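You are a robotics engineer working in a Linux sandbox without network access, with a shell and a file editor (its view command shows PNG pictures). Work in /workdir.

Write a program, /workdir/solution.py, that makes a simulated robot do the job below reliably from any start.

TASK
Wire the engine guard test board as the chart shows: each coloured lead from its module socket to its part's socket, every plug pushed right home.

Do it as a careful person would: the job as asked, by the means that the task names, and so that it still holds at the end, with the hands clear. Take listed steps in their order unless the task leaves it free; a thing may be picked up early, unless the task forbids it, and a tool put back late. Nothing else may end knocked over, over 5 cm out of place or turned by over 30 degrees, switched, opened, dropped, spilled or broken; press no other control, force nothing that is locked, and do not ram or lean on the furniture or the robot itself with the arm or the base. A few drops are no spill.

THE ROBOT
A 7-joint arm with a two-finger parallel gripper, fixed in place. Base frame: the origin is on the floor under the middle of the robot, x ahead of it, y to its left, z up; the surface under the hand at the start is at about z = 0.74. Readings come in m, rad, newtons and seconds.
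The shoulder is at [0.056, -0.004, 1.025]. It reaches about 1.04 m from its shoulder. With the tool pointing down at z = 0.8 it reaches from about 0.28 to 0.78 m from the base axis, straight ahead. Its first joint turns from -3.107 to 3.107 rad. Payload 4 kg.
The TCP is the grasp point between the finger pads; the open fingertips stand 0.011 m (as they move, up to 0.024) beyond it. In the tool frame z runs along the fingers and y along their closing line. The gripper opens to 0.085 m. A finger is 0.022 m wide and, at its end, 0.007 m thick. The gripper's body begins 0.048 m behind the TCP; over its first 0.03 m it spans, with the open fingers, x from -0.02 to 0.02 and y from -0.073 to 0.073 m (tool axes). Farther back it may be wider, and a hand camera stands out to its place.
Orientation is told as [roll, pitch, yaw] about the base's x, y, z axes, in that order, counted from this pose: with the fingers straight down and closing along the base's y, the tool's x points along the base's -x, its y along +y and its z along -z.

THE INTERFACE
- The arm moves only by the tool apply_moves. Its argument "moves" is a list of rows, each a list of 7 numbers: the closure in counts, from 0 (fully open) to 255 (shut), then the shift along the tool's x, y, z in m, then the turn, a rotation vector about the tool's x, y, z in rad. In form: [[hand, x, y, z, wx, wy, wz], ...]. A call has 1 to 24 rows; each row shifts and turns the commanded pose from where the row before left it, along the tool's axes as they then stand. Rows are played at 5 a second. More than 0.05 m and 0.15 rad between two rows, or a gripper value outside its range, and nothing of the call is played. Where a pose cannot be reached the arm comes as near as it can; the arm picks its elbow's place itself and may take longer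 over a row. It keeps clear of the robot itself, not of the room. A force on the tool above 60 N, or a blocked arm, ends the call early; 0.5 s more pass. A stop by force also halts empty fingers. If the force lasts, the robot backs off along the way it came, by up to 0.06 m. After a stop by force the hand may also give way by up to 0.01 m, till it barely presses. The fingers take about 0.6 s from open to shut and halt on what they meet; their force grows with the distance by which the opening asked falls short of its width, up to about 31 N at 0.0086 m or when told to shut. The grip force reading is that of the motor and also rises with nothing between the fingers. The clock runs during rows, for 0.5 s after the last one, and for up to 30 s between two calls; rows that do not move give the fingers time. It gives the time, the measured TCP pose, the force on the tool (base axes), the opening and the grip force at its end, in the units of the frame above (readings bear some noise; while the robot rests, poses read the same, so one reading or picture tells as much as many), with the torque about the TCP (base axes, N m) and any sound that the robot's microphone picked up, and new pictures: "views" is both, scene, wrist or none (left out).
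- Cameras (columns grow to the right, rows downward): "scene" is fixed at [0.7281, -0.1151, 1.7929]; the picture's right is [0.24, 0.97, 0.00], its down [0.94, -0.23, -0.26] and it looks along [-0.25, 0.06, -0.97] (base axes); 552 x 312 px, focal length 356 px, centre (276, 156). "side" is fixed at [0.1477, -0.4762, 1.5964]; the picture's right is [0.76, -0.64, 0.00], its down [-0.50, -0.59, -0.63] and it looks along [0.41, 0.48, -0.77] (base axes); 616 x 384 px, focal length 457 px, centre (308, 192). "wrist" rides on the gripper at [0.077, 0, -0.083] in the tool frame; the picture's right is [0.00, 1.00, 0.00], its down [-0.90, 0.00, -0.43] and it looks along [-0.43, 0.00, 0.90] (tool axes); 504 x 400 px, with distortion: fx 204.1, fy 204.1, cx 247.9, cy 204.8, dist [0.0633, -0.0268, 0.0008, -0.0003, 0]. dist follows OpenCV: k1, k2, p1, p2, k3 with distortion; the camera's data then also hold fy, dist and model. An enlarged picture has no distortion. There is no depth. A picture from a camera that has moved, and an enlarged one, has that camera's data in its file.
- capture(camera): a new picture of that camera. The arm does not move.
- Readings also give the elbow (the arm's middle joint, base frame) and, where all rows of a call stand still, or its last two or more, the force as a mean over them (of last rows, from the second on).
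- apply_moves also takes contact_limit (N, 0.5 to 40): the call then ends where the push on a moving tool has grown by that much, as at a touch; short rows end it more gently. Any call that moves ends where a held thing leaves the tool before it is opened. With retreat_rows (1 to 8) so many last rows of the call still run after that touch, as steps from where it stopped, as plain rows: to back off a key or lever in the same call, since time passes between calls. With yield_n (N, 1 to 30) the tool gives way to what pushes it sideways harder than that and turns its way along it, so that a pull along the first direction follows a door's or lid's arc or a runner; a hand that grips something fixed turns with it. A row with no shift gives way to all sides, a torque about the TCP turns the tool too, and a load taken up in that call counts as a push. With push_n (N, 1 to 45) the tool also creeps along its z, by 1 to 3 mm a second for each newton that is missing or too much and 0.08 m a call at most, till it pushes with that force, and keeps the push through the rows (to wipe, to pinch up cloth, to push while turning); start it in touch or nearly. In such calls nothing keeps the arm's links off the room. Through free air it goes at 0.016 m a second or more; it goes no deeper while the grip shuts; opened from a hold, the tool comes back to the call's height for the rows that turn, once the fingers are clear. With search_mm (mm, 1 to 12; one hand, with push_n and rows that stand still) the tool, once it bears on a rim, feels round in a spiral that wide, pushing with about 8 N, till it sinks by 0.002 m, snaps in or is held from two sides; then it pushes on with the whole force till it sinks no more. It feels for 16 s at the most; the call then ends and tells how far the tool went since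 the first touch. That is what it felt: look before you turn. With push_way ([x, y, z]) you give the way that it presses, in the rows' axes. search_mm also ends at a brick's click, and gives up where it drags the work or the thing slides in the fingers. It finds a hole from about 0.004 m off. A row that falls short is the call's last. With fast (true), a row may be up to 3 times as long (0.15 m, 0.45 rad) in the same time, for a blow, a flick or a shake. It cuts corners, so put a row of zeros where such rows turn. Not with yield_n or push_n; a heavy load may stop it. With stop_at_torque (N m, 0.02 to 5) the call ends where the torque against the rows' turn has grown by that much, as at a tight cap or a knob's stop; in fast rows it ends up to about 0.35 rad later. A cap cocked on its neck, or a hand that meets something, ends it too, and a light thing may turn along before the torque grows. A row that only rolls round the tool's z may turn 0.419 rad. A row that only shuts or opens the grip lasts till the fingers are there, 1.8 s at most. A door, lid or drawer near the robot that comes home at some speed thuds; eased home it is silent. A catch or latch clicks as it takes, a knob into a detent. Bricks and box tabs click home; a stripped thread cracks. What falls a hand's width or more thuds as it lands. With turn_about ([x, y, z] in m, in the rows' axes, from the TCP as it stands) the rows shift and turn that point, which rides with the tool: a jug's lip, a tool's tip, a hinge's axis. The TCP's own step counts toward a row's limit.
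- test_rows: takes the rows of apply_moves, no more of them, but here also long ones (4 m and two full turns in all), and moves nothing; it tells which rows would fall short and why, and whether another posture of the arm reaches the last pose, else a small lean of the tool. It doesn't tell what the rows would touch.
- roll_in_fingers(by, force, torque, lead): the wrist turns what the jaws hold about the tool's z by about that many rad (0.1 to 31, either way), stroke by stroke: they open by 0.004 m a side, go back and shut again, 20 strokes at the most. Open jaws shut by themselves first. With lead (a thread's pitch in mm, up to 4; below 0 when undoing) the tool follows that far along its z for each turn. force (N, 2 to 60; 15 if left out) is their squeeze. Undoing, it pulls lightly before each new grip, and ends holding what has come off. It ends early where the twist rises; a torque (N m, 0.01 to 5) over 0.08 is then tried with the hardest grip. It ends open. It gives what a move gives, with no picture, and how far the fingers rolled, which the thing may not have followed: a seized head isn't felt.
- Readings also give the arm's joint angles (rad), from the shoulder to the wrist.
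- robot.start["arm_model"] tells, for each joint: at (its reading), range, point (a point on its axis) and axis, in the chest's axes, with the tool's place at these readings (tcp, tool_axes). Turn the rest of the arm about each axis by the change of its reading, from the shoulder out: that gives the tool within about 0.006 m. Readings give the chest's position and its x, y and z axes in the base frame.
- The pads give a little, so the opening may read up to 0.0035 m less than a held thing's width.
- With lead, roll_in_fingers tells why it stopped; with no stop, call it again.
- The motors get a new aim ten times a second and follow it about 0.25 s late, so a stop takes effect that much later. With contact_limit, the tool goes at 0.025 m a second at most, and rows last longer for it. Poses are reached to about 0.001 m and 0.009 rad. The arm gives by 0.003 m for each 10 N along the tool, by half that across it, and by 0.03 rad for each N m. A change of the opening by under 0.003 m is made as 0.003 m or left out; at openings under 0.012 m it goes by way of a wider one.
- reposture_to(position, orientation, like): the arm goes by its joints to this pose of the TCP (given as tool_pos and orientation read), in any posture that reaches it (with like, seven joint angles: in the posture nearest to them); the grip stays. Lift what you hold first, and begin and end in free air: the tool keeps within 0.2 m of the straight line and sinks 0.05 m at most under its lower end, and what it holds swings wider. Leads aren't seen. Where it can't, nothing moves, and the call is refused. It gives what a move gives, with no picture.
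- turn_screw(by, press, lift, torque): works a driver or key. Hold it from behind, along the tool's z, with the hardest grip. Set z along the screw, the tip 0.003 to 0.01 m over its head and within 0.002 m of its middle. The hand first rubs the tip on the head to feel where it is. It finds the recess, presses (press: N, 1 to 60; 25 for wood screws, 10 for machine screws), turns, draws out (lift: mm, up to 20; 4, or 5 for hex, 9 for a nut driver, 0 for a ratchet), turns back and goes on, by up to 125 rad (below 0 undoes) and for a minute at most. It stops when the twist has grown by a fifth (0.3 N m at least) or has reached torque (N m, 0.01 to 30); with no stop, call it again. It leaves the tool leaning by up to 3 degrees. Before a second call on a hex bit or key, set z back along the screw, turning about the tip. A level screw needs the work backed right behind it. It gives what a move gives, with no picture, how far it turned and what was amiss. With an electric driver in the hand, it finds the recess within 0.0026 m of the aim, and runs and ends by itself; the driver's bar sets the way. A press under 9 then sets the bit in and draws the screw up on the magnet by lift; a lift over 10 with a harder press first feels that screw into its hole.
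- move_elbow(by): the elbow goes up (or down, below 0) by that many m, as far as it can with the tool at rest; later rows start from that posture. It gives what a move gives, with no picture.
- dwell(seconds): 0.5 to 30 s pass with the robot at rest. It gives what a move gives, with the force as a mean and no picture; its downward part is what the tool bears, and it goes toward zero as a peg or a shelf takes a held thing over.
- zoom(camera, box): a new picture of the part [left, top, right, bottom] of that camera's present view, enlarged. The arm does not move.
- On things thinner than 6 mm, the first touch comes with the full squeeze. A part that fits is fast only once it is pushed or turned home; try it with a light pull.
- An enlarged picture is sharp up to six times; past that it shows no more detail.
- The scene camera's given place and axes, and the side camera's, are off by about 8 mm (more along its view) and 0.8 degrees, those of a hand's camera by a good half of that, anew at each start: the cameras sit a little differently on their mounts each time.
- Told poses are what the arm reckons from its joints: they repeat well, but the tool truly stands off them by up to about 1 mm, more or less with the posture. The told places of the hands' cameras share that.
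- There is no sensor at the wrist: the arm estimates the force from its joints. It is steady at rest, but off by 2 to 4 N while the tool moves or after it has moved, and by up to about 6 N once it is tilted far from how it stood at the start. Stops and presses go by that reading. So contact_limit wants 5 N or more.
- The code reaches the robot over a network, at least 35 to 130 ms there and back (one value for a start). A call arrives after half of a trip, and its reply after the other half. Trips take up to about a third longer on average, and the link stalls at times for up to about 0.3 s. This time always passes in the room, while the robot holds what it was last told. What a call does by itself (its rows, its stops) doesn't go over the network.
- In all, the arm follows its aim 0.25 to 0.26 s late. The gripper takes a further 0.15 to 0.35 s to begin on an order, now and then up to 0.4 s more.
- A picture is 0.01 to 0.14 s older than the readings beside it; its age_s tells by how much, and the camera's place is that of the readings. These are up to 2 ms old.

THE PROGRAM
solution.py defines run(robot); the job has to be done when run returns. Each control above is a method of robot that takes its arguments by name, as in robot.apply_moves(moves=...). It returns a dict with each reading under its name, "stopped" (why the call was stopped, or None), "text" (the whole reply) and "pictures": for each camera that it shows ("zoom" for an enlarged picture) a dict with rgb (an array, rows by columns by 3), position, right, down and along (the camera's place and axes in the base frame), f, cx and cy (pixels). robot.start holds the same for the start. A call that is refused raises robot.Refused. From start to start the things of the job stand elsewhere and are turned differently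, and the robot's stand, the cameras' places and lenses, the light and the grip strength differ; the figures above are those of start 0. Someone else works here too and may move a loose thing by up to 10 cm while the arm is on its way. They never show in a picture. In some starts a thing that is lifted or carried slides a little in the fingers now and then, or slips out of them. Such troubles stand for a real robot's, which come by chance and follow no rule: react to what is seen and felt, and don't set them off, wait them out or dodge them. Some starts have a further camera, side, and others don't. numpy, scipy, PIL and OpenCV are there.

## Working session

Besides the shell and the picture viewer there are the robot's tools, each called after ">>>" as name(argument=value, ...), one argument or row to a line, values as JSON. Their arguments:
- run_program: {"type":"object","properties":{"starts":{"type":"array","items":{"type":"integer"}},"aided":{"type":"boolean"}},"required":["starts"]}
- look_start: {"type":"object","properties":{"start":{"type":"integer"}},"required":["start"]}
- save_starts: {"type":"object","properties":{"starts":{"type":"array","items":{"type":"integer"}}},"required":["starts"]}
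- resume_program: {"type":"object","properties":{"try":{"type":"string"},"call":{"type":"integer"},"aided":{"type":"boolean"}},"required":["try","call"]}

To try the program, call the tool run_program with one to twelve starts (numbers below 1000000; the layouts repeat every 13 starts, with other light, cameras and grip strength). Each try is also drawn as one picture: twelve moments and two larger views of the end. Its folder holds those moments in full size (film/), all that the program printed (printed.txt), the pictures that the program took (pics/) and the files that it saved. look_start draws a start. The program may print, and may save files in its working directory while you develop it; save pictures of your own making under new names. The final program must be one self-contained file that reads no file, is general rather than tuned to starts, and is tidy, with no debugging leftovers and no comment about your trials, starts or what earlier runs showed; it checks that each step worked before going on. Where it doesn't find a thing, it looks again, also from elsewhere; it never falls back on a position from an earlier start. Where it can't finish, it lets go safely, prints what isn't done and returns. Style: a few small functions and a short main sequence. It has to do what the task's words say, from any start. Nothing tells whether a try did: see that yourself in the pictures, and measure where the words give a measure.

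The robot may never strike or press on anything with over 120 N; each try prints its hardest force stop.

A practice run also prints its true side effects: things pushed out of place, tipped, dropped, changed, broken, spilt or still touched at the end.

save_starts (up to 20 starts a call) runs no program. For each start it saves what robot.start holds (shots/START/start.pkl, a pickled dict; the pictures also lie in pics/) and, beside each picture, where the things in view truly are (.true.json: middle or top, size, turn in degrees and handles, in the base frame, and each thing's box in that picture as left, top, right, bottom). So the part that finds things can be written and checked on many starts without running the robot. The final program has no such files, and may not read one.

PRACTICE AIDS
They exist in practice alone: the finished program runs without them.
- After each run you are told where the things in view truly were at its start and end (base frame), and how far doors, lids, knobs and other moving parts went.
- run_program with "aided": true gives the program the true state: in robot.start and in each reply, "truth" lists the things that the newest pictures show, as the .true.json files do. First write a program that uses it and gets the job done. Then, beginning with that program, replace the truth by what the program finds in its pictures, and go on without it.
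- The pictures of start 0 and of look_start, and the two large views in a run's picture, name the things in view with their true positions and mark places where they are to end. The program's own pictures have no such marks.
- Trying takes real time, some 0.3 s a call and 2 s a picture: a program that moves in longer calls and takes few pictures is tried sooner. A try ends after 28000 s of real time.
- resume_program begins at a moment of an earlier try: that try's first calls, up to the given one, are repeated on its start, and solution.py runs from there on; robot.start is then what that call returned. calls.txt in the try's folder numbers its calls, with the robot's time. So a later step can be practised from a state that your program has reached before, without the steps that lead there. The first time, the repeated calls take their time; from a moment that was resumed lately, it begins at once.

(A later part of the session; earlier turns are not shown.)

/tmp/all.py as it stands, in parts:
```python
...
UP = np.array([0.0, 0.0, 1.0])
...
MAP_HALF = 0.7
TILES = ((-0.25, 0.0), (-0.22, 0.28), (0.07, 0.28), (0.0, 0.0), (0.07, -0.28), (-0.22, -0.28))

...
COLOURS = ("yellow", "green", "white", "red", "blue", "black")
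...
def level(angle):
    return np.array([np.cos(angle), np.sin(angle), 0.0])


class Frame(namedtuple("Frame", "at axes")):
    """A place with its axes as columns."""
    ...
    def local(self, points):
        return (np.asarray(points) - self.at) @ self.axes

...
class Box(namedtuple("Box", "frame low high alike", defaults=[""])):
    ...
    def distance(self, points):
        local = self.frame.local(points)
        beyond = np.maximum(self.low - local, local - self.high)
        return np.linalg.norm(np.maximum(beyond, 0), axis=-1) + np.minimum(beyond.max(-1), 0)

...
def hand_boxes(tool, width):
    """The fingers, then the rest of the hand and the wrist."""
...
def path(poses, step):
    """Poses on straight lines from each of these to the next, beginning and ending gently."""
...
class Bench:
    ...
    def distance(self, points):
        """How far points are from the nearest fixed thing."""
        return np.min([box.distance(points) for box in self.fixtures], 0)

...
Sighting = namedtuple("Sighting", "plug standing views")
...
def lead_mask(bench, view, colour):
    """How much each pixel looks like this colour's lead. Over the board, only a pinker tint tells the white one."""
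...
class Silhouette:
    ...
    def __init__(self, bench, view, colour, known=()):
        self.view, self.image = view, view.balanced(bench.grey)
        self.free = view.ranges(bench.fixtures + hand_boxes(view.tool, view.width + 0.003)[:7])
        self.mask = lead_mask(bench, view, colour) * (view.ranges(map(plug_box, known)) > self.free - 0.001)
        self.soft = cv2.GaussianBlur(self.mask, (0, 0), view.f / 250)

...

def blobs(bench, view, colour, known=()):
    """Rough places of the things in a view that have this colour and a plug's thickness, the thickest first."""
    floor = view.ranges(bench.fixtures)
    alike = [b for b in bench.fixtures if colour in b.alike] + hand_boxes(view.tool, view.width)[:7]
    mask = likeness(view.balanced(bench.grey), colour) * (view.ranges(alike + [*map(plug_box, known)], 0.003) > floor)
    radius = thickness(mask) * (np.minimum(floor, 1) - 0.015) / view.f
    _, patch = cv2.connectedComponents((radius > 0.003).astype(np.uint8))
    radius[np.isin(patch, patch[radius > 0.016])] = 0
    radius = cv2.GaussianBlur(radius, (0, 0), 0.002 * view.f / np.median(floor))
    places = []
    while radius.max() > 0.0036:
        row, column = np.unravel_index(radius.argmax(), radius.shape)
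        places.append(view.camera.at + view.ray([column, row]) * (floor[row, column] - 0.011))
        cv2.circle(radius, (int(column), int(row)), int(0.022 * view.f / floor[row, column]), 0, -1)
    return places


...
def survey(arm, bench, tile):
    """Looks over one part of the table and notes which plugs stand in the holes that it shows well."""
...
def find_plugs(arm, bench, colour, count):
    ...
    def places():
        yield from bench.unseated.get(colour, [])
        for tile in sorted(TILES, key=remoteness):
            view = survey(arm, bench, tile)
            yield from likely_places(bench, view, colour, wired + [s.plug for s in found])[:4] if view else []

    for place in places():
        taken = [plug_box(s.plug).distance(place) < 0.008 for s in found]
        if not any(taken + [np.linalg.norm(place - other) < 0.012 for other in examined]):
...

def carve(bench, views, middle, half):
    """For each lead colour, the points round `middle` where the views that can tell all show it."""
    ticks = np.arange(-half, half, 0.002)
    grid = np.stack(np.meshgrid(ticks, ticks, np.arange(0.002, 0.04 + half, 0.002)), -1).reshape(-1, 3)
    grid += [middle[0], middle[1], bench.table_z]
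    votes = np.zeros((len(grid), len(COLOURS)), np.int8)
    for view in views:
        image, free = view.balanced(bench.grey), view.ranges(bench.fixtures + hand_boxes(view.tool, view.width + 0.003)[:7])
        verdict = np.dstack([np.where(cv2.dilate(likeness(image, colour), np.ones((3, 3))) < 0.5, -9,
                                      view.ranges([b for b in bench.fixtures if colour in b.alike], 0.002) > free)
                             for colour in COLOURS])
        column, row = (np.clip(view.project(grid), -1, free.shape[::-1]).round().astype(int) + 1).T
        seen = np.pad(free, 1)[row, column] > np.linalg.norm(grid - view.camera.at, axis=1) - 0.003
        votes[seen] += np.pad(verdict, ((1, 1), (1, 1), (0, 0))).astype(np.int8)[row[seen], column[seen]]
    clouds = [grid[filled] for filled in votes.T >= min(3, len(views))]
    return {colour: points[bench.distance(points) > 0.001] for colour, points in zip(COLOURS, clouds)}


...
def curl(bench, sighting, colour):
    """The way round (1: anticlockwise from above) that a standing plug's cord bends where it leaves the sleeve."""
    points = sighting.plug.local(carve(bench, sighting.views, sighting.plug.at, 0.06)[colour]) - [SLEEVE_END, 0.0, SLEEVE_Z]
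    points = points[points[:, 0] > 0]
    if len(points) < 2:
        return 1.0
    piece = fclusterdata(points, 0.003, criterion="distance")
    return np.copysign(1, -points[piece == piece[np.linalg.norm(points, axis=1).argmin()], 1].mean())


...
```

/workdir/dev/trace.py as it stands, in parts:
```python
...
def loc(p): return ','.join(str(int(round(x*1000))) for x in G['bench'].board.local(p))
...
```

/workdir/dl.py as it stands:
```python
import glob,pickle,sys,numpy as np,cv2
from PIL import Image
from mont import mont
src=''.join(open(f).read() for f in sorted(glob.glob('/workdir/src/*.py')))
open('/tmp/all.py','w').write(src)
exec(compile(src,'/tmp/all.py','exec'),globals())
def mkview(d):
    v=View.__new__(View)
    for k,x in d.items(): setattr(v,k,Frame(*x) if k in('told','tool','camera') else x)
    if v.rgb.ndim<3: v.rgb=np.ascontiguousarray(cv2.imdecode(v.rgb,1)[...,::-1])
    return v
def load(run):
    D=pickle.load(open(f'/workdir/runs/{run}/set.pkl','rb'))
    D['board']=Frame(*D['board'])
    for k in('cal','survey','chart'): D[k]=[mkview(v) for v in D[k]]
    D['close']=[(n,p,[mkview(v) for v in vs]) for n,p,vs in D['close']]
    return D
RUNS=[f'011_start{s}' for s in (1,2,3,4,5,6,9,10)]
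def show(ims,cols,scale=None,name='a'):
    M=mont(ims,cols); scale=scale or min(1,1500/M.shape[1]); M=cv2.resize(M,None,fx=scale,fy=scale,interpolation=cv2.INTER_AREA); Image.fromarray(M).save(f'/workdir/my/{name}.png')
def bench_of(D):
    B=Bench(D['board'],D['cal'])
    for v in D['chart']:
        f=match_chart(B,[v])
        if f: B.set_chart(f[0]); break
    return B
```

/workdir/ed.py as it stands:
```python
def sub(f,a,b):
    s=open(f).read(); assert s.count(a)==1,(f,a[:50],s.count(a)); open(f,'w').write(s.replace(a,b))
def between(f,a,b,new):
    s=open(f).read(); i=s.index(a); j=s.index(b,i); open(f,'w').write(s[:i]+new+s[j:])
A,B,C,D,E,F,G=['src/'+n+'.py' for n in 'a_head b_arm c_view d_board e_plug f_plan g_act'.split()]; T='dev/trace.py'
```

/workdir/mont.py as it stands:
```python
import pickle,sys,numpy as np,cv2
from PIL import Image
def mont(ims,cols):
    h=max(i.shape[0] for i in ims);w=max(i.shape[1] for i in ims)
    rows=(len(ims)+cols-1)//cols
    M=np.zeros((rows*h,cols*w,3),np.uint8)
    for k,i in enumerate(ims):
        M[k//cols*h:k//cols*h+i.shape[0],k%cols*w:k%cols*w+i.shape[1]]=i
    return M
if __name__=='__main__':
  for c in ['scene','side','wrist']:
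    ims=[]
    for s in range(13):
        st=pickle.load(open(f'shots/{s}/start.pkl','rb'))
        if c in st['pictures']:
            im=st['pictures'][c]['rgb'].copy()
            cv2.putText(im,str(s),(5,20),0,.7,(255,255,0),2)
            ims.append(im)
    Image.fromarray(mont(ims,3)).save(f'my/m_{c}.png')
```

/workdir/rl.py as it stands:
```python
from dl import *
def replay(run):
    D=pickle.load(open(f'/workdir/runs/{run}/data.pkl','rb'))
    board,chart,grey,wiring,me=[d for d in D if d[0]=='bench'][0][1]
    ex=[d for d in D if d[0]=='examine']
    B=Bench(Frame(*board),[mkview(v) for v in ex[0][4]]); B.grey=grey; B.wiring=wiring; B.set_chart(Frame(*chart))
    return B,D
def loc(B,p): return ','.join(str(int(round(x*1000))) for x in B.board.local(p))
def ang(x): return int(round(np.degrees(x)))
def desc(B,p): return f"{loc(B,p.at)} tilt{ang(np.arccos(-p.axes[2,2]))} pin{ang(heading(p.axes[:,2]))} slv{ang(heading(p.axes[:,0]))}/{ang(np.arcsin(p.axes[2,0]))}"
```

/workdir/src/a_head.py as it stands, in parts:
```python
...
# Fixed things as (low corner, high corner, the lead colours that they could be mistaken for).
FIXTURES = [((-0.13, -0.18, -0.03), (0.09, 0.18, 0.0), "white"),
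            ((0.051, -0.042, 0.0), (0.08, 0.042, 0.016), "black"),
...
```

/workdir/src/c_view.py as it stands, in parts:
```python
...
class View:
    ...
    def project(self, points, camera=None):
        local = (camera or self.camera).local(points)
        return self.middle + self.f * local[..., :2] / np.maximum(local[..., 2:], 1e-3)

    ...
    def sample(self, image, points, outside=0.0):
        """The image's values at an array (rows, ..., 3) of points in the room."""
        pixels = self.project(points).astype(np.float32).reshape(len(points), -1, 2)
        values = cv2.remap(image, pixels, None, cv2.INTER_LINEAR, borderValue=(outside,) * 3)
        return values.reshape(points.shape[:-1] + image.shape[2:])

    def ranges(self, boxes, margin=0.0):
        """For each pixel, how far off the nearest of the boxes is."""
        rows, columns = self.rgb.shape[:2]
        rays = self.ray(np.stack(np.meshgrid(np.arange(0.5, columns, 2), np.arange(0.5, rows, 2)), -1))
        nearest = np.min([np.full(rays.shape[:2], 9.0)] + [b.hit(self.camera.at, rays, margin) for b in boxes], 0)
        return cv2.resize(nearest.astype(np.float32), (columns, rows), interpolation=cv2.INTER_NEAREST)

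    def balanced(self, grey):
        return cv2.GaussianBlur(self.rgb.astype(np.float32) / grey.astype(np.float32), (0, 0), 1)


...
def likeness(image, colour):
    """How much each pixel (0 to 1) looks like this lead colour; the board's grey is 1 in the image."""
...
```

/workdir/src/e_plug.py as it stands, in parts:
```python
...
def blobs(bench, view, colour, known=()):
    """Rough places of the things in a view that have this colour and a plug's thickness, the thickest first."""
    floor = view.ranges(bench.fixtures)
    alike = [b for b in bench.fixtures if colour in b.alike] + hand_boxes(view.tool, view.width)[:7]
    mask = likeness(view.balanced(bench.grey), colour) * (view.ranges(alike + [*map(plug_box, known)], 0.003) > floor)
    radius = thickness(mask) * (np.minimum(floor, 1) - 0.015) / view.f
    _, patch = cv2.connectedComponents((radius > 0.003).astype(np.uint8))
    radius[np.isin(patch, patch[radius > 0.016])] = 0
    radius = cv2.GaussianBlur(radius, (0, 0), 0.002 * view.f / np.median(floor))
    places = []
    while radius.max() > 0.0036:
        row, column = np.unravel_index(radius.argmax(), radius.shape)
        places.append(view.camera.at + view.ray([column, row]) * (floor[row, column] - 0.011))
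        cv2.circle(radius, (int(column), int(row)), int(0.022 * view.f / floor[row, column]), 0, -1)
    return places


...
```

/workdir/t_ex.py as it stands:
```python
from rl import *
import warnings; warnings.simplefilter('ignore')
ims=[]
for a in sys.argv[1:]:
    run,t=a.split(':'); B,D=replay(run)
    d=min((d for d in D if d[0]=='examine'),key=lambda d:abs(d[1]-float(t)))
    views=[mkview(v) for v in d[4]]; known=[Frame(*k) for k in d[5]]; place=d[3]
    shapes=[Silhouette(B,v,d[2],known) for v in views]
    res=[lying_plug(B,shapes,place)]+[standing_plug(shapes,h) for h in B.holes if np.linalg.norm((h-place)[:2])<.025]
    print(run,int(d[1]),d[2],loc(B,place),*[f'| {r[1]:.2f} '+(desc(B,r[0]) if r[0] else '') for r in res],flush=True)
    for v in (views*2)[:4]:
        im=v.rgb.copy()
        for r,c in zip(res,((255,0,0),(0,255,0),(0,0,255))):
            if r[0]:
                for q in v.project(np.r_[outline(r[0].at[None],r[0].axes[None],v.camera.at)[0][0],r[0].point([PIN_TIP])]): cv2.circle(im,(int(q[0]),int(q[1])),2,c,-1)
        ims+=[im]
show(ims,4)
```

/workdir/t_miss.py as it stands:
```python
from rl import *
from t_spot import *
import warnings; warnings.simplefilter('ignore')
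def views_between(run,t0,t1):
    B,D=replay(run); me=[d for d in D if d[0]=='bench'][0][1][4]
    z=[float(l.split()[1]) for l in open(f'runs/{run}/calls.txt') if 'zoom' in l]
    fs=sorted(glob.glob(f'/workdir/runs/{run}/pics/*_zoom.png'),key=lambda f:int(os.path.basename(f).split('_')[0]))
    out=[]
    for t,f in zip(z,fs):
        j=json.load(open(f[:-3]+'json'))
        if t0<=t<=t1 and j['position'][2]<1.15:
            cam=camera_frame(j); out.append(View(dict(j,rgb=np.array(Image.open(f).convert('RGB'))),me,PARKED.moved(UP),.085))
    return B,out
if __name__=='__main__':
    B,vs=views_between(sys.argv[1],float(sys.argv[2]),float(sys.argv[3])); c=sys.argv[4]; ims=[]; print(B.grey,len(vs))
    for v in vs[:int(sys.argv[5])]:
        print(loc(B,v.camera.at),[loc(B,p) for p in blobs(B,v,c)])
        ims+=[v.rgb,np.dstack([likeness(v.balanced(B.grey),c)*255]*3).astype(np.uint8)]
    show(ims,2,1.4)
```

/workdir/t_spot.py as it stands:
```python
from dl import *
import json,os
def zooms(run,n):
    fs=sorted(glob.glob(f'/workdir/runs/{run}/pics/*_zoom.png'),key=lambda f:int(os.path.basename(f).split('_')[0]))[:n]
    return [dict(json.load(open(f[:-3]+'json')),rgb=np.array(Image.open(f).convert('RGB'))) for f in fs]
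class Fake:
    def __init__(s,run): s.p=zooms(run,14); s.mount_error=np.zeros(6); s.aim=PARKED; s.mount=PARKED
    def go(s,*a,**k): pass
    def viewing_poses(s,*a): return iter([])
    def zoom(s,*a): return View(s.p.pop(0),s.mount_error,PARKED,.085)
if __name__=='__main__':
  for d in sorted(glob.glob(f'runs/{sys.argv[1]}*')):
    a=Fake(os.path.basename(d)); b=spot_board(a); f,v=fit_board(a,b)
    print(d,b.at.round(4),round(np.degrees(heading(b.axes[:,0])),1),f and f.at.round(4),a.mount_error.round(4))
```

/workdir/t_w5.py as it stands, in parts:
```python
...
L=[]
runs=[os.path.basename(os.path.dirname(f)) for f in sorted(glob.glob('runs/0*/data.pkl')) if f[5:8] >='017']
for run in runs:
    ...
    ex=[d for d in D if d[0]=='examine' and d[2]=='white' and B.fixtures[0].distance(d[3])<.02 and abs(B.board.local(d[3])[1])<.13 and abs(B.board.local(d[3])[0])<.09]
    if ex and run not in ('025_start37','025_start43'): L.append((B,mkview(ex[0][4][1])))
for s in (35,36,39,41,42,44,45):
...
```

View /workdir/my/a.png

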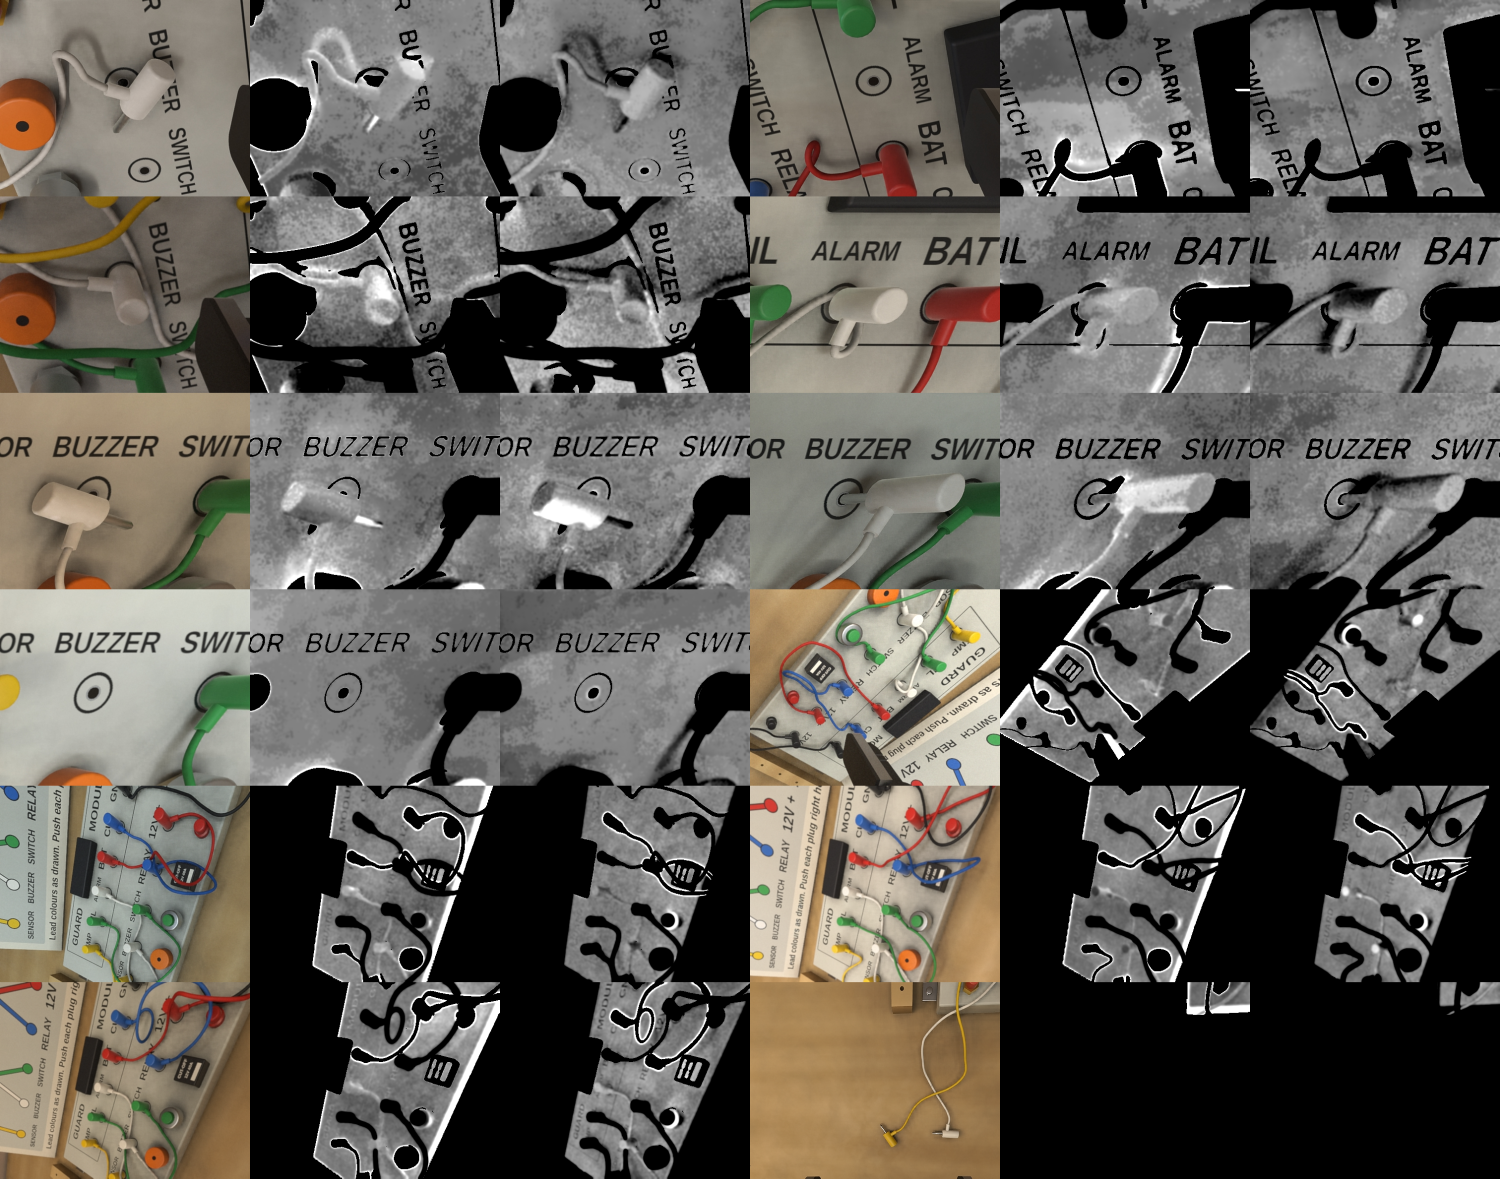

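```bash
cd /workdir && export OMP_NUM_THREADS=1 && python - <<'E'
from ed import *
sub(E,"mask = likeness(view.balanced(bench.grey), colour) * (view.ranges(alike","mask = lead_mask(bench, view, colour) * (view.ranges(alike")
sub(A,'''(0.09, 0.18, 0.0), "white"),''','''(0.09, 0.18, 0.0), ""),''')
E
cat > t_w6.py <<'E'
from t_miss import *
ims=[]
for s,t0,t1 in ((38,660,1400),(42,1400,1740),(35,1100,1230),(40,50,700),(46,1100,1600),(41,1280,1400)):
    B,vs=views_between(f'025_start{s}',t0,t1); n=0
    for v in vs:
        if abs(B.board.local(v.camera.at)[2]-.31)>.003 or v.f>700: continue
        n+=1
        ps=[p for p in blobs(B,v,'white') if B.fixtures[0].distance(p)<.02]
        if ps or abs(B.board.local(v.camera.at)[:2]).max()<.05:
            print(s,loc(B,v.camera.at),[loc(B,p) for p in ps]); im=v.rgb.copy()
            for q in ps: cv2.circle(im,tuple(int(x) for x in v.project(q)),15,(255,0,255),2)
            ims+=[im,np.dstack([lead_mask(B,v,'white')*255]*3).astype(np.uint8)]
    print(s,n)
show(ims[:36],6)
E
python t_w6.py
```

```text
38 39,219,309 ['-74,98,9']
38 40,217,310 ['-71,100,10']
38 -250,218,310 ['-108,102,12']
38 40,218,309 ['-68,108,10', '-100,64,9', '-89,101,10']
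38 -30,0,310 ['-62,-68,11', '-87,-68,11', '-72,101,10', '-112,-99,10', '-62,82,10']
38 -280,0,310 ['-134,-123,-2', '-134,-156,-7', '-132,-42,10']
38 -30,0,310 ['-75,96,10', '-65,111,10', '-71,-75,11', '-111,-99,10', '-93,-53,11', '-50,-43,11', '-59,83,10', '-93,-75,10']
38 -281,-1,310 ['-134,-156,-7']
38 10
42 -280,1,310 ['-130,-164,9', '-133,141,9', '-131,-138,9', '-131,-122,9', '-131,-98,9', '-132,-82,10', '-132,-59,10', '-132,-39,10', '-132,-8,10', '-133,26,10', '-133,164,9', '-133,106,10', '-133,10,10', '-138,184,-21', '-133,64,10']
42 -30,1,310 ['-40,98,10', '-62,89,11', '-39,124,10', '-39,148,10', '-40,78,11']
42 41,-218,310 ['14,-115,10']
42 41,219,310 ['-67,76,9']
42 -280,0,311 ['-130,-164,9', '-130,-135,9', '-132,140,9', '-131,-150,9', '-131,-118,9', '-132,-37,10', '-131,-102,9', '-131,-86,10', '-131,-68,10', '-132,-16,10', '-132,0,10', '-132,24,10', '-132,104,9', '-132,69,10', '-133,165,9', '-132,125,9', '-132,89,10', '-139,185,-21']
42 41,217,309 ['-66,76,9']
42 -30,-1,311 ['-40,97,10', '-62,90,11', '-40,124,10', '-39,77,11', '-40,-9,11']
42 40,-219,310 ['12,-117,11']
42 -281,0,310 ['-132,140,9', '-131,-130,9', '-131,-165,9', '-131,-97,10', '-132,-42,10', '-131,-81,10', '-131,-146,9', '-131,-113,10', '-132,-9,10', '-132,-62,10', '-132,112,9', '-132,164,9', '-132,24,10', '-132,97,10', '-132,82,10', '-132,67,10', '-132,7,10', '-138,185,-21']
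42 -29,0,310 ['-41,98,10', '-62,90,11', '-40,126,10', '-40,73,11', '-40,149,10']
42 40,-219,311 ['13,-118,10']
42 40,219,310 ['-66,76,10']
42 18
35 -29,-1,310 ['-63,91,11']
35 -280,0,310 ['-130,-101,10', '-132,-162,9', '-131,-85,10', '-134,116,9', '-131,-70,9', '-132,-23,10', '-132,-1,10', '-130,-133,9', '-134,98,10', '-131,-54,10', '-131,-116,9', '-133,57,10']
35 41,218,310 ['-67,75,9']
35 7
40 -280,0,309 ['-129,164,9', '-129,146,9', '-129,106,9', '-130,88,10', '-130,72,10', '-129,124,9', '-131,-10,10', '-130,37,10', '-131,21,10', '-130,56,10', '-131,-38,10', '-131,5,10', '-131,-86,10', '-131,-65,10', '-132,-166,9', '-132,-145,9', '-132,-113,10', '-132,-128,9']
40 -29,1,310 ['-59,135,10', '-59,78,11', '-58,30,11', '-39,128,10']
40 -280,0,310 ['-129,158,9', '-130,103,10', '-129,142,9', '-130,119,9', '-130,69,10', '-130,87,10', '-131,38,10', '-131,15,10', '-131,53,10', '-131,-11,10', '-132,-33,10', '-132,-62,10', '-132,-97,9', '-130,173,9', '-132,-141,9', '-132,-116,10', '-132,-78,10']
40 -30,1,310 ['-59,135,10', '-60,82,11', '-40,81,11']
40 -280,0,310 ['-130,138,9', '-129,163,9', '-130,109,9', '-130,87,10', '-131,66,10', '-131,14,10', '-132,-34,10', '-132,-7,10', '-132,-76,10', '-132,-53,10', '-131,34,10', '-132,-99,10', '-132,-126,9', '-134,124,9']
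40 18
46 -280,0,310 ['-129,-152,9', '-129,-167,9', '-129,-129,9', '-130,-113,10', '-130,-79,10', '-131,-49,10', '-131,-33,10', '-130,-98,9', '-133,163,9', '-131,-9,10', '-133,148,9', '-132,40,10', '-133,89,10', '-132,63,10', '-132,7,10', '-133,107,10', '-133,125,9']
46 -280,0,310 ['-128,-165,9', '-129,-142,9', '-129,-112,9', '-130,-128,9', '-130,-79,10', '-130,-63,10', '-131,-47,10', '-131,-29,10', '-131,-13,10', '-132,3,10', '-134,165,9', '-132,36,10', '-131,-97,9', '-133,89,10', '-133,72,10', '-133,57,10']
46 -280,0,310 ['-129,-165,9', '-129,-130,9', '-129,-146,9', '-130,-114,10', '-130,-79,10', '-130,-99,9', '-131,-64,10', '-131,-47,10', '-131,-25,10', '-131,-9,10', '-132,38,10', '-134,165,9', '-132,60,10', '-132,7,10', '-133,151,9', '-133,112,10', '-133,96,10', '-133,81,10']
46 -280,1,310 ['-128,-152,9', '-128,-167,9', '-128,-127,9', '-129,-112,9', '-129,-80,10', '-130,-64,10', '-131,-41,10', '-131,-25,10', '-131,-9,10', '-132,-97,9', '-132,7,10', '-132,38,10', '-133,64,10']
46 -279,0,310 ['-129,-148,9', '-129,-164,9', '-129,-132,9', '-129,-117,9', '-130,-101,10', '-130,-79,10', '-131,-43,10', '-130,-63,10', '-131,-27,10', '-131,-10,10', '-132,70,10', '-132,42,10', '-131,6,10', '-133,165,9', '-132,93,10', '-132,108,9', '-133,151,9']
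46 5
41 -279,0,310 ['-132,105,10', '-132,142,9', '-132,-125,9', '-132,85,10', '-132,123,9', '-132,163,9', '-132,14,10', '-132,-2,10', '-132,34,10', '-132,-82,10', '-132,-36,10', '-131,-166,9', '-133,70,10']
41 -29,0,310 ['-63,90,11']
41 41,218,310 ['-67,76,9']
41 7
```

View /workdir/my/a.png

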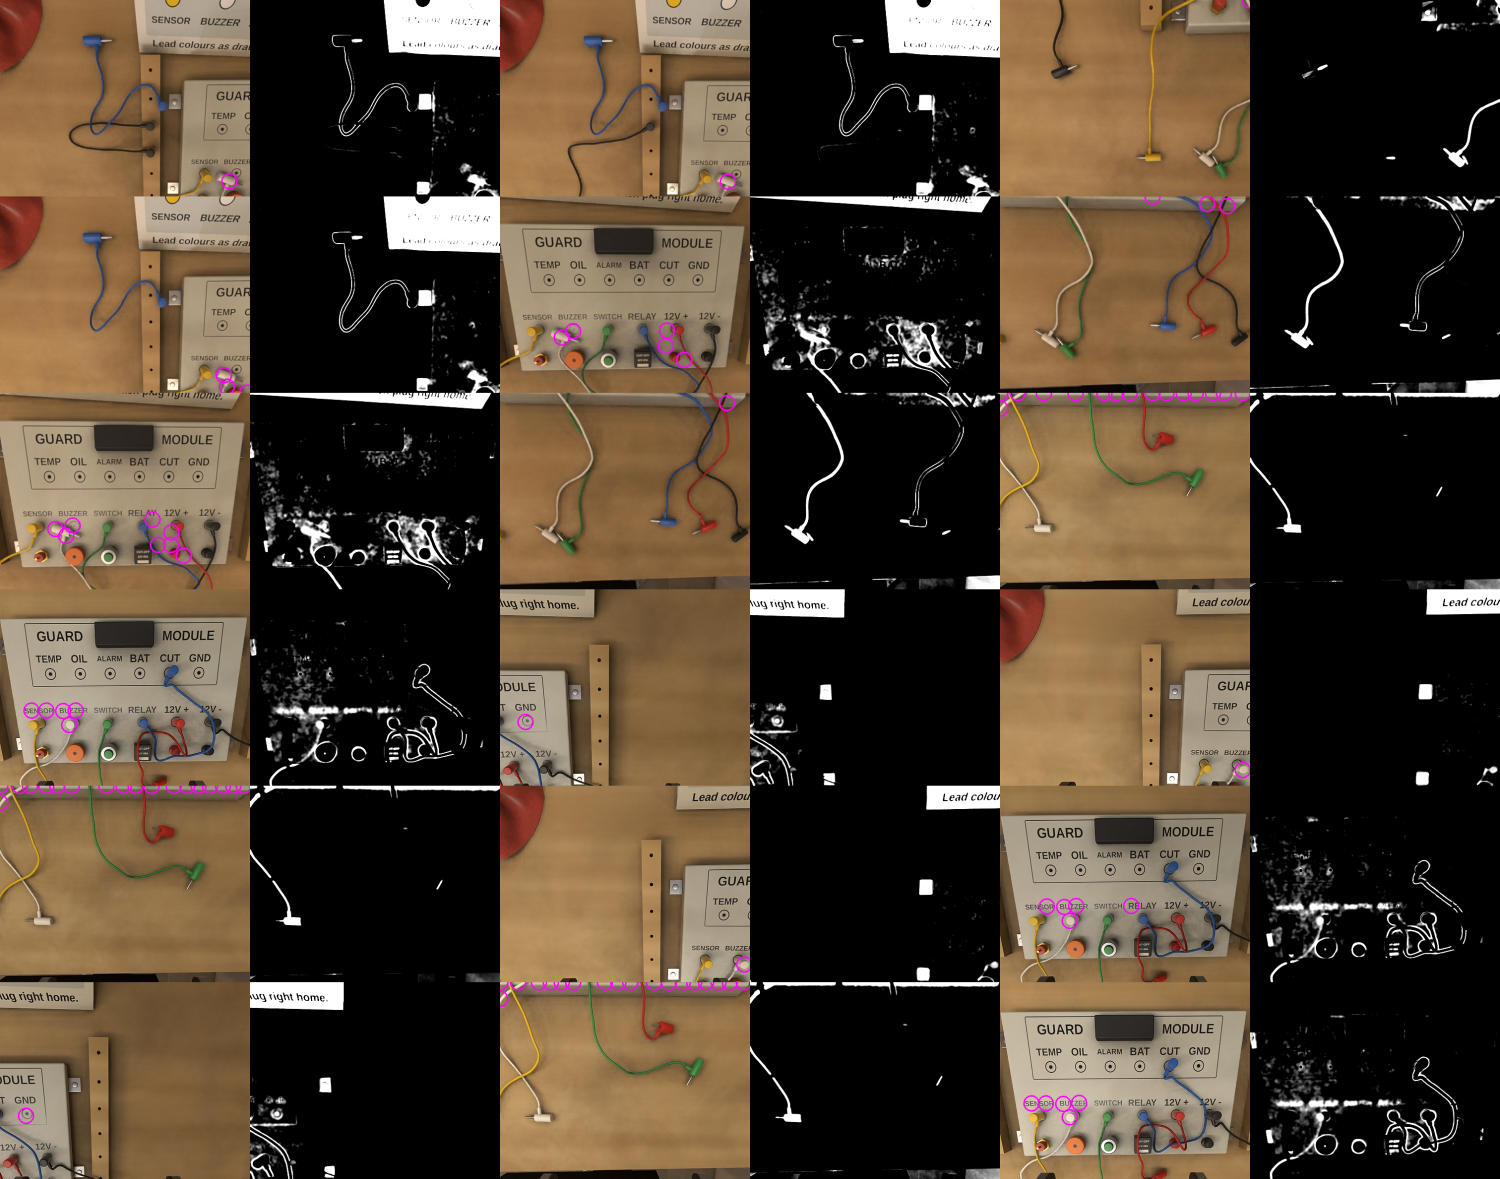

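```bash
cd /workdir && export OMP_NUM_THREADS=1 && python - <<'E'
from ed import *
sub(A,'''(0.09, 0.18, 0.0), ""),''','''(0.09, 0.18, 0.0), "white"),''')
sub(E,'''def blobs(bench, view, colour, known=()):
    """Rough places of the things in a view that have this colour and a plug's thickness, the thickest first."""
    floor = view.ranges(bench.fixtures)
    alike = [b for b in bench.fixtures if colour in b.alike] +''','''def blobs(bench, view, colour, known=(), wary=True):
    """Rough places of the things in a view that have this colour and a plug's thickness, the thickest first.
    A wary search leaves out those in front of fixed things of like colour."""
    floor = view.ranges(bench.fixtures)
    alike = [b for b in bench.fixtures[not wary:] if colour in b.alike] +''')
sub(E,"A wary search leaves out those in front of fixed things of like colour.","A wary search leaves out white ones over the board.")
sub(E,'''[s.plug for s in found])[:4] if view else []
''','''[s.plug for s in found])[:4] if view else []
        view = survey(arm, bench, BOARD_TILE)
        yield from blobs(bench, view, colour, wired, wary=False)[:4] if view else []
''')
sub(A,"TILES = ((-0.25, 0.0), (-0.22, 0.28), (0.07, 0.28), (0.0, 0.0),","BOARD_TILE = (0.0, 0.0)\nTILES = ((-0.25, 0.0), (-0.22, 0.28), (0.07, 0.28), BOARD_TILE,")
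sub(F,'''        image, free = view.balanced(bench.grey), view.ranges(bench.fixtures + hand_boxes(view.tool, view.width + 0.003)[:7])
        verdict = np.dstack([np.where(cv2.dilate(likeness(image, colour), np.ones((3, 3))) < 0.5, -9,
                                      view.ranges([b for b in bench.fixtures if colour in b.alike], 0.002) > free)''','''        free = view.ranges(bench.fixtures + hand_boxes(view.tool, view.width + 0.003)[:7])
        verdict = np.dstack([np.where(cv2.dilate(lead_mask(bench, view, colour), np.ones((3, 3))) < 0.5, -9,
                                      view.ranges([b for b in bench.fixtures[not wary:] if colour in b.alike], 0.002) > free)''')
sub(F,"def carve(bench, views, middle, half):","def carve(bench, views, middle, half, wary=True):")
sub(F,"sighting.plug.at, 0.06)[colour])","sighting.plug.at, 0.06, False)[colour])")
E
cat > t_pin.py <<'E'
from rl import *
import dl,os,warnings; warnings.simplefilter('ignore')
runs=[os.path.basename(os.path.dirname(f)) for f in sorted(glob.glob('runs/0*/data.pkl')) if f[5:8]>='017']
ims=[]
for run in runs:
    if run in('025_start37','025_start43'): continue
    try: B,D=replay(run)
    except Exception: continue
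    n=0
    for d in D:
        if not(d[0]=='examine' and d[6] is not None): continue
        P=Frame(*d[6]); k=np.linalg.norm(B.holes[:12]-P.at,axis=1)
        if k.min()>.008: continue
        n+=1
        if n>3 and n%12: continue
        views=[mkview(v) for v in d[4]]; hole=B.holes[k.argmin()]
        rim=hole+.002*UP+.0105*np.array([[level(a) for a in np.arange(0,2*np.pi,.1)]])
        sh={c:np.sort([v.sample(lead_mask(B,v,c),rim) for v in views],0)[1].mean() for c in COLOURS}
        cu=curl(B,Sighting(P,True,views),d[2]) if d[2] in('white','black') else ''
        print(len(ims),run,int(d[1]),d[2],loc(B,P.at),{c:round(float(x),2) for c,x in sh.items() if x>.005},cu,flush=True)
        im=views[0].rgb.copy(); cv2.putText(im,str(len(ims)),(5,40),0,1.4,(0,255,255),3); ims.append(im)
show(ims,6)
E
time python t_pin.py
```

```text
0 017_start13 273 green -60,28,0 {'green': 0.07, 'black': 0.01} 
1 019_start26 2849 blue -60,-28,0 {'white': 0.05, 'black': 0.03} 
2 019_start31 2391 blue -60,-28,0 {'white': 0.01, 'blue': 0.03} 
3 019_start33 2309 white -60,84,-1 {'white': 0.04, 'black': 0.02} 1.0
4 020_start34 2138 black 15,-115,1 {'black': 0.46} -1.0
5 021_start34 2134 black 15,-115,1 {'black': 0.43} -1.0
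6 021_start34 2227 white 15,23,4 {'white': 0.07} 1.0
7 022_start33 1624 yellow 15,115,1 {'yellow': 0.18, 'black': 0.01} 
8 023_start29 2591 green 15,69,2 {'green': 0.19} 
9 025_start35 1229 black -60,-140,-3 {'black': 0.23} 1.0
10 025_start38 487 white -60,84,-1 {'white': 0.1} 1.0
11 025_start38 585 white -60,84,-1 {'white': 0.02} 1.0
12 025_start42 1498 black -60,-140,-1 {'black': 0.21} 1.0
13 025_start42 1743 black -60,-140,0 {'blue': 0.1, 'black': 0.45} 1.0
14 025_start42 1923 black -60,-140,2 {'blue': 0.06, 'black': 0.43} 1.0
15 025_start42 4641 black -60,-140,3 {'blue': 0.05, 'black': 0.28} 1.0
16 025_start42 7357 black -60,-140,2 {'blue': 0.05, 'black': 0.48} 1.0
17 025_start42 10039 black -60,-140,2 {'blue': 0.05, 'black': 0.46} 1.0
18 025_start44 1449 red 15,-23,2 {'white': 0.1, 'red': 0.14} 
19 025_start44 1876 yellow 15,115,2 {'yellow': 0.14} 
20 025_start45 1826 red 15,-23,2 {'white': 0.1, 'red': 0.2} 
21 025_start46 1474 white -60,84,-1 {} 1.0
22 025_start46 2367 yellow 15,115,1 {'yellow': 0.16} 
real	0m31.740s
user	0m26.924s
sys	0m1.491s
```

View /workdir/my/a.png

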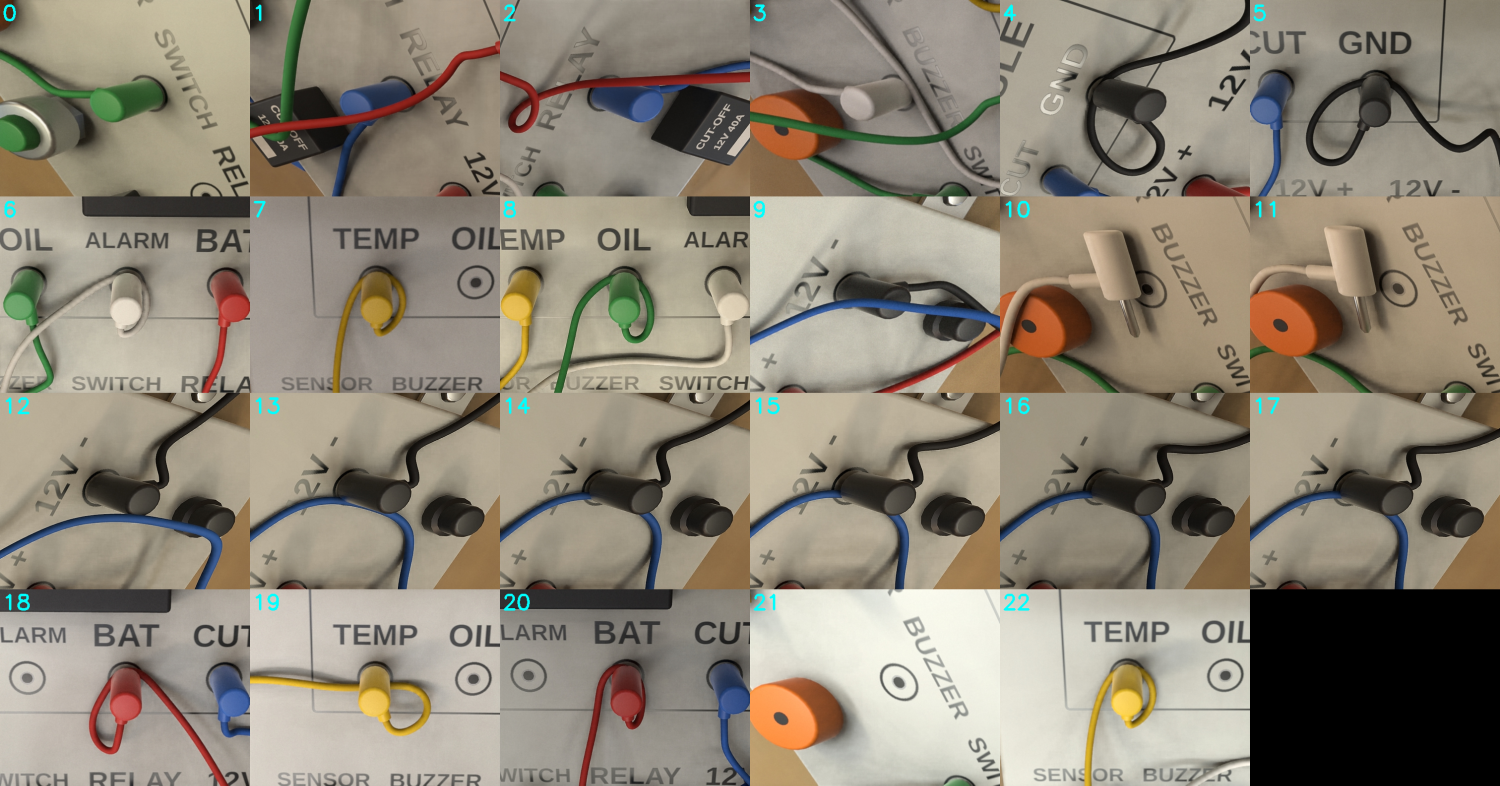

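```bash
cd /workdir && export OMP_NUM_THREADS=1 && awk -F'[][]' '$2>=1120 && $2<=1400' runs/025_start35/log.txt | cut -c1-200; echo; awk -F'[][]' '$2>=1440 && $2<=1560' runs/025_start42/log.txt | cut -c1-200; echo;  awk -F'[][]' '$2>=900 && $2<=1130' runs/025_start46/log.txt | cut -c1-200; python t_miss.py 025_start35 1185 1212 6
```

```text
[1120] == socket 5 black call 651
[1145]   examine black -255,-255,-19 4 -254,-246,-23 tilt91 pin89 slv-1/-11
[1152]   plan lay  cost-11 at -255,-270,-6 lean1 spin89 slant90 open0.021 
[1169]   take True 0.0132 
[1175]   carry True 0.0132 -267,-215,62
[1181]   laid at -267,-216,-3 pin 40 slv -50
[1181]   -> not yet
[1187] == socket 5 black call 690
[1212]   no plan
[1212]   -> not yet
[1214] == socket 11 black call 717
[1229]   examine black -60,-140,14 4 -60,-140,-3 tilt0 pin-159 slv-163/0 standing
[1271]   examine black -264,-225,-19 4 -256,-227,-3 tilt151 pin-3 slv24/-27
[1280]   plan insert  cost-15 at -61,-140,34 lean0 spin6 slant0 open0.03 sleeve-157
[1298]    !  ['heard: pop'] F [0.1, -0.1, -2.6] w 0.0135
[1302]   take True 0.0135 
[1302]    !  ['heard: pop, pop'] F [1.8, -0.4, -1.3] w 0.0135
[1322]   carry True 0.0135 -61,-140,102
[1334]   start_pin True 25/-2/1 14/-1/0 11/-1/1 10/1/2 9/4/2 6/2/1 4/4/1 4/6/0 4/-1/0
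[1346]    !  ['heard: snap'] F [-1.6, 0.7, 11.9] w 0.0
[1352]   press 11 True 19.9/-2/1 4.9/13/4 3.4/14/2 -0.7/12/2 -0.8/18/4 -0.8/21/4
[1352]   -> HOME
[1352] == inspect
[1362]   press 4 False 19.4/-3/0 -3.6/-2/0
[1372]   press 6 True 19.6/-3/1 -0.7/4/1
[1381]   press 7 True 20.1/0/1 -0.4/5/1
[1390]   press 8 True 19.8/-2/1 -0.5/5/3
[1400]   press 9 False 19.9/-3/2 -4.0/-1/1

[1442]    !  ['heard: snap'] F [-1.1, 3.4, 20.2] w 0.0
[1446]   press 4 True 19.9/-1/1 6.3/16/3 4.9/17/2 4.3/19/2 4.0/23/3 -0.1/23/4
[1446]   -> HOME
[1456] == socket 5 black call 874
[1480]   no plan
[1480]   -> not yet
[1484] == socket 11 black call 901
[1498]   examine black -60,-140,14 4 -60,-140,-1 tilt0 pin-47 slv-158/0 standing
[1543]   examine black -289,-255,-19 4 -283,-248,-25 tilt52 pin54 slv-51/-18
[1552]   plan insert  cost-14 at -59,-146,36 lean0 spin-77 slant0 open0.03 sleeve-157

[907] == socket 9 blue call 533
[919]   examine blue 165,275,-20 4 159,283,-24 tilt91 pin132 slv42/-10
[930]   examine blue 66,202,-16 4 77,197,-20 tilt91 pin-34 slv-124/6
[936]   plan lay  cost-4 at 170,261,-3 lean15 spin132 slant90 open0.021 
[955]   take True 0.0133 
[980]   carry True 0.0133 -239,181,70
[986]   laid at -238,181,6 pin 100 slv 10
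[986]   -> not yet
[993] == socket 9 blue call 586
[1012]   examine blue -283,48,-19 4 -271,50,-24 tilt90 pin-6 slv-96/51
[1032]   examine blue -212,165,-20 4 -222,183,-14 tilt112 pin121 slv40/-21
[1042]   plan lay  cost-4 at -210,164,-6 lean2 spin121 slant110 open0.03 
[1061]   take True 0.0133 
[1061]    !  ['heard: pop'] F [3.6, 3.2, -0.7] w 0.0139
[1083]   carry True 0.0136 -183,173,65
[1089]   laid at -183,172,0 pin -40 slv -130
[1089]   -> not yet
[1089] == inspect
[1100]   press 6 True 20.1/0/1 0.1/9/2
[1110]   press 7 False 20.2/1/2 -4.0/0/1
[1119]   press 8 True 19.7/1/2 -0.1/9/2
[1129]   press 10 True 20.0/0/2 -0.1/7/4
[191.9375  188.57861 173.91992] 6Traceback (most recent call last):
  File "/workdir/t_miss.py", line 16, in <module>
    for v in vs[:int(sys.argv[5])]:
                     ~~~~~~~~^^^
IndexError: list index out of range
```

```bash
cd /workdir && export OMP_NUM_THREADS=1 && python t_miss.py 025_start35 1185 1212 black 6 && python t_miss.py 025_start41 1280 1310 black 2 && python t_miss.py 025_start39 1300 1330 black 3 && python t_miss.py 025_start42 1456 1480 black 6 && python t_ex.py 025_start35:1271 025_start42:1543 025_start40:1233
```

```text
[191.9375  188.57861 173.91992] 6
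-250,-217,310 ['-265,-227,-19', '-393,-132,-20']
-29,-1,310 ['-60,-137,10']
41,-219,310 ['-61,-143,10']
-280,0,310 []
41,218,310 []
-250,218,310 []
[167.04883 152.8623  128.87695] 6
-251,-219,309 ['-317,-209,-19']
-279,0,310 ['-317,-206,-21']
[206.75    193.98926 173.94922] 8
-280,0,310 ['-259,-29,-19', '-134,-166,-1']
48,-166,240 ['-67,-142,10']
-134,17,240 []
[162.49512 152.      132.4375 ] 6
-250,-219,309 ['-390,-115,-20', '-414,-397,-21', '-288,-256,-19']
-280,1,310 []
-30,1,310 ['-181,150,-20', '-186,-132,-21', '-61,-150,10']
41,-218,310 ['-61,-142,10']
-250,219,310 []
41,219,310 ['-96,118,10', '-117,392,-21']
025_start35 1270 black -264,-225,-19 | 0.73 -256,-226,-3 tilt151 pin-2 slv24/-27
025_start42 1542 black -289,-255,-19 | 0.72 -282,-248,-24 tilt74 pin44 slv-49/-12
025_start40 1233 black -23,186,-19 | 0.00 
```

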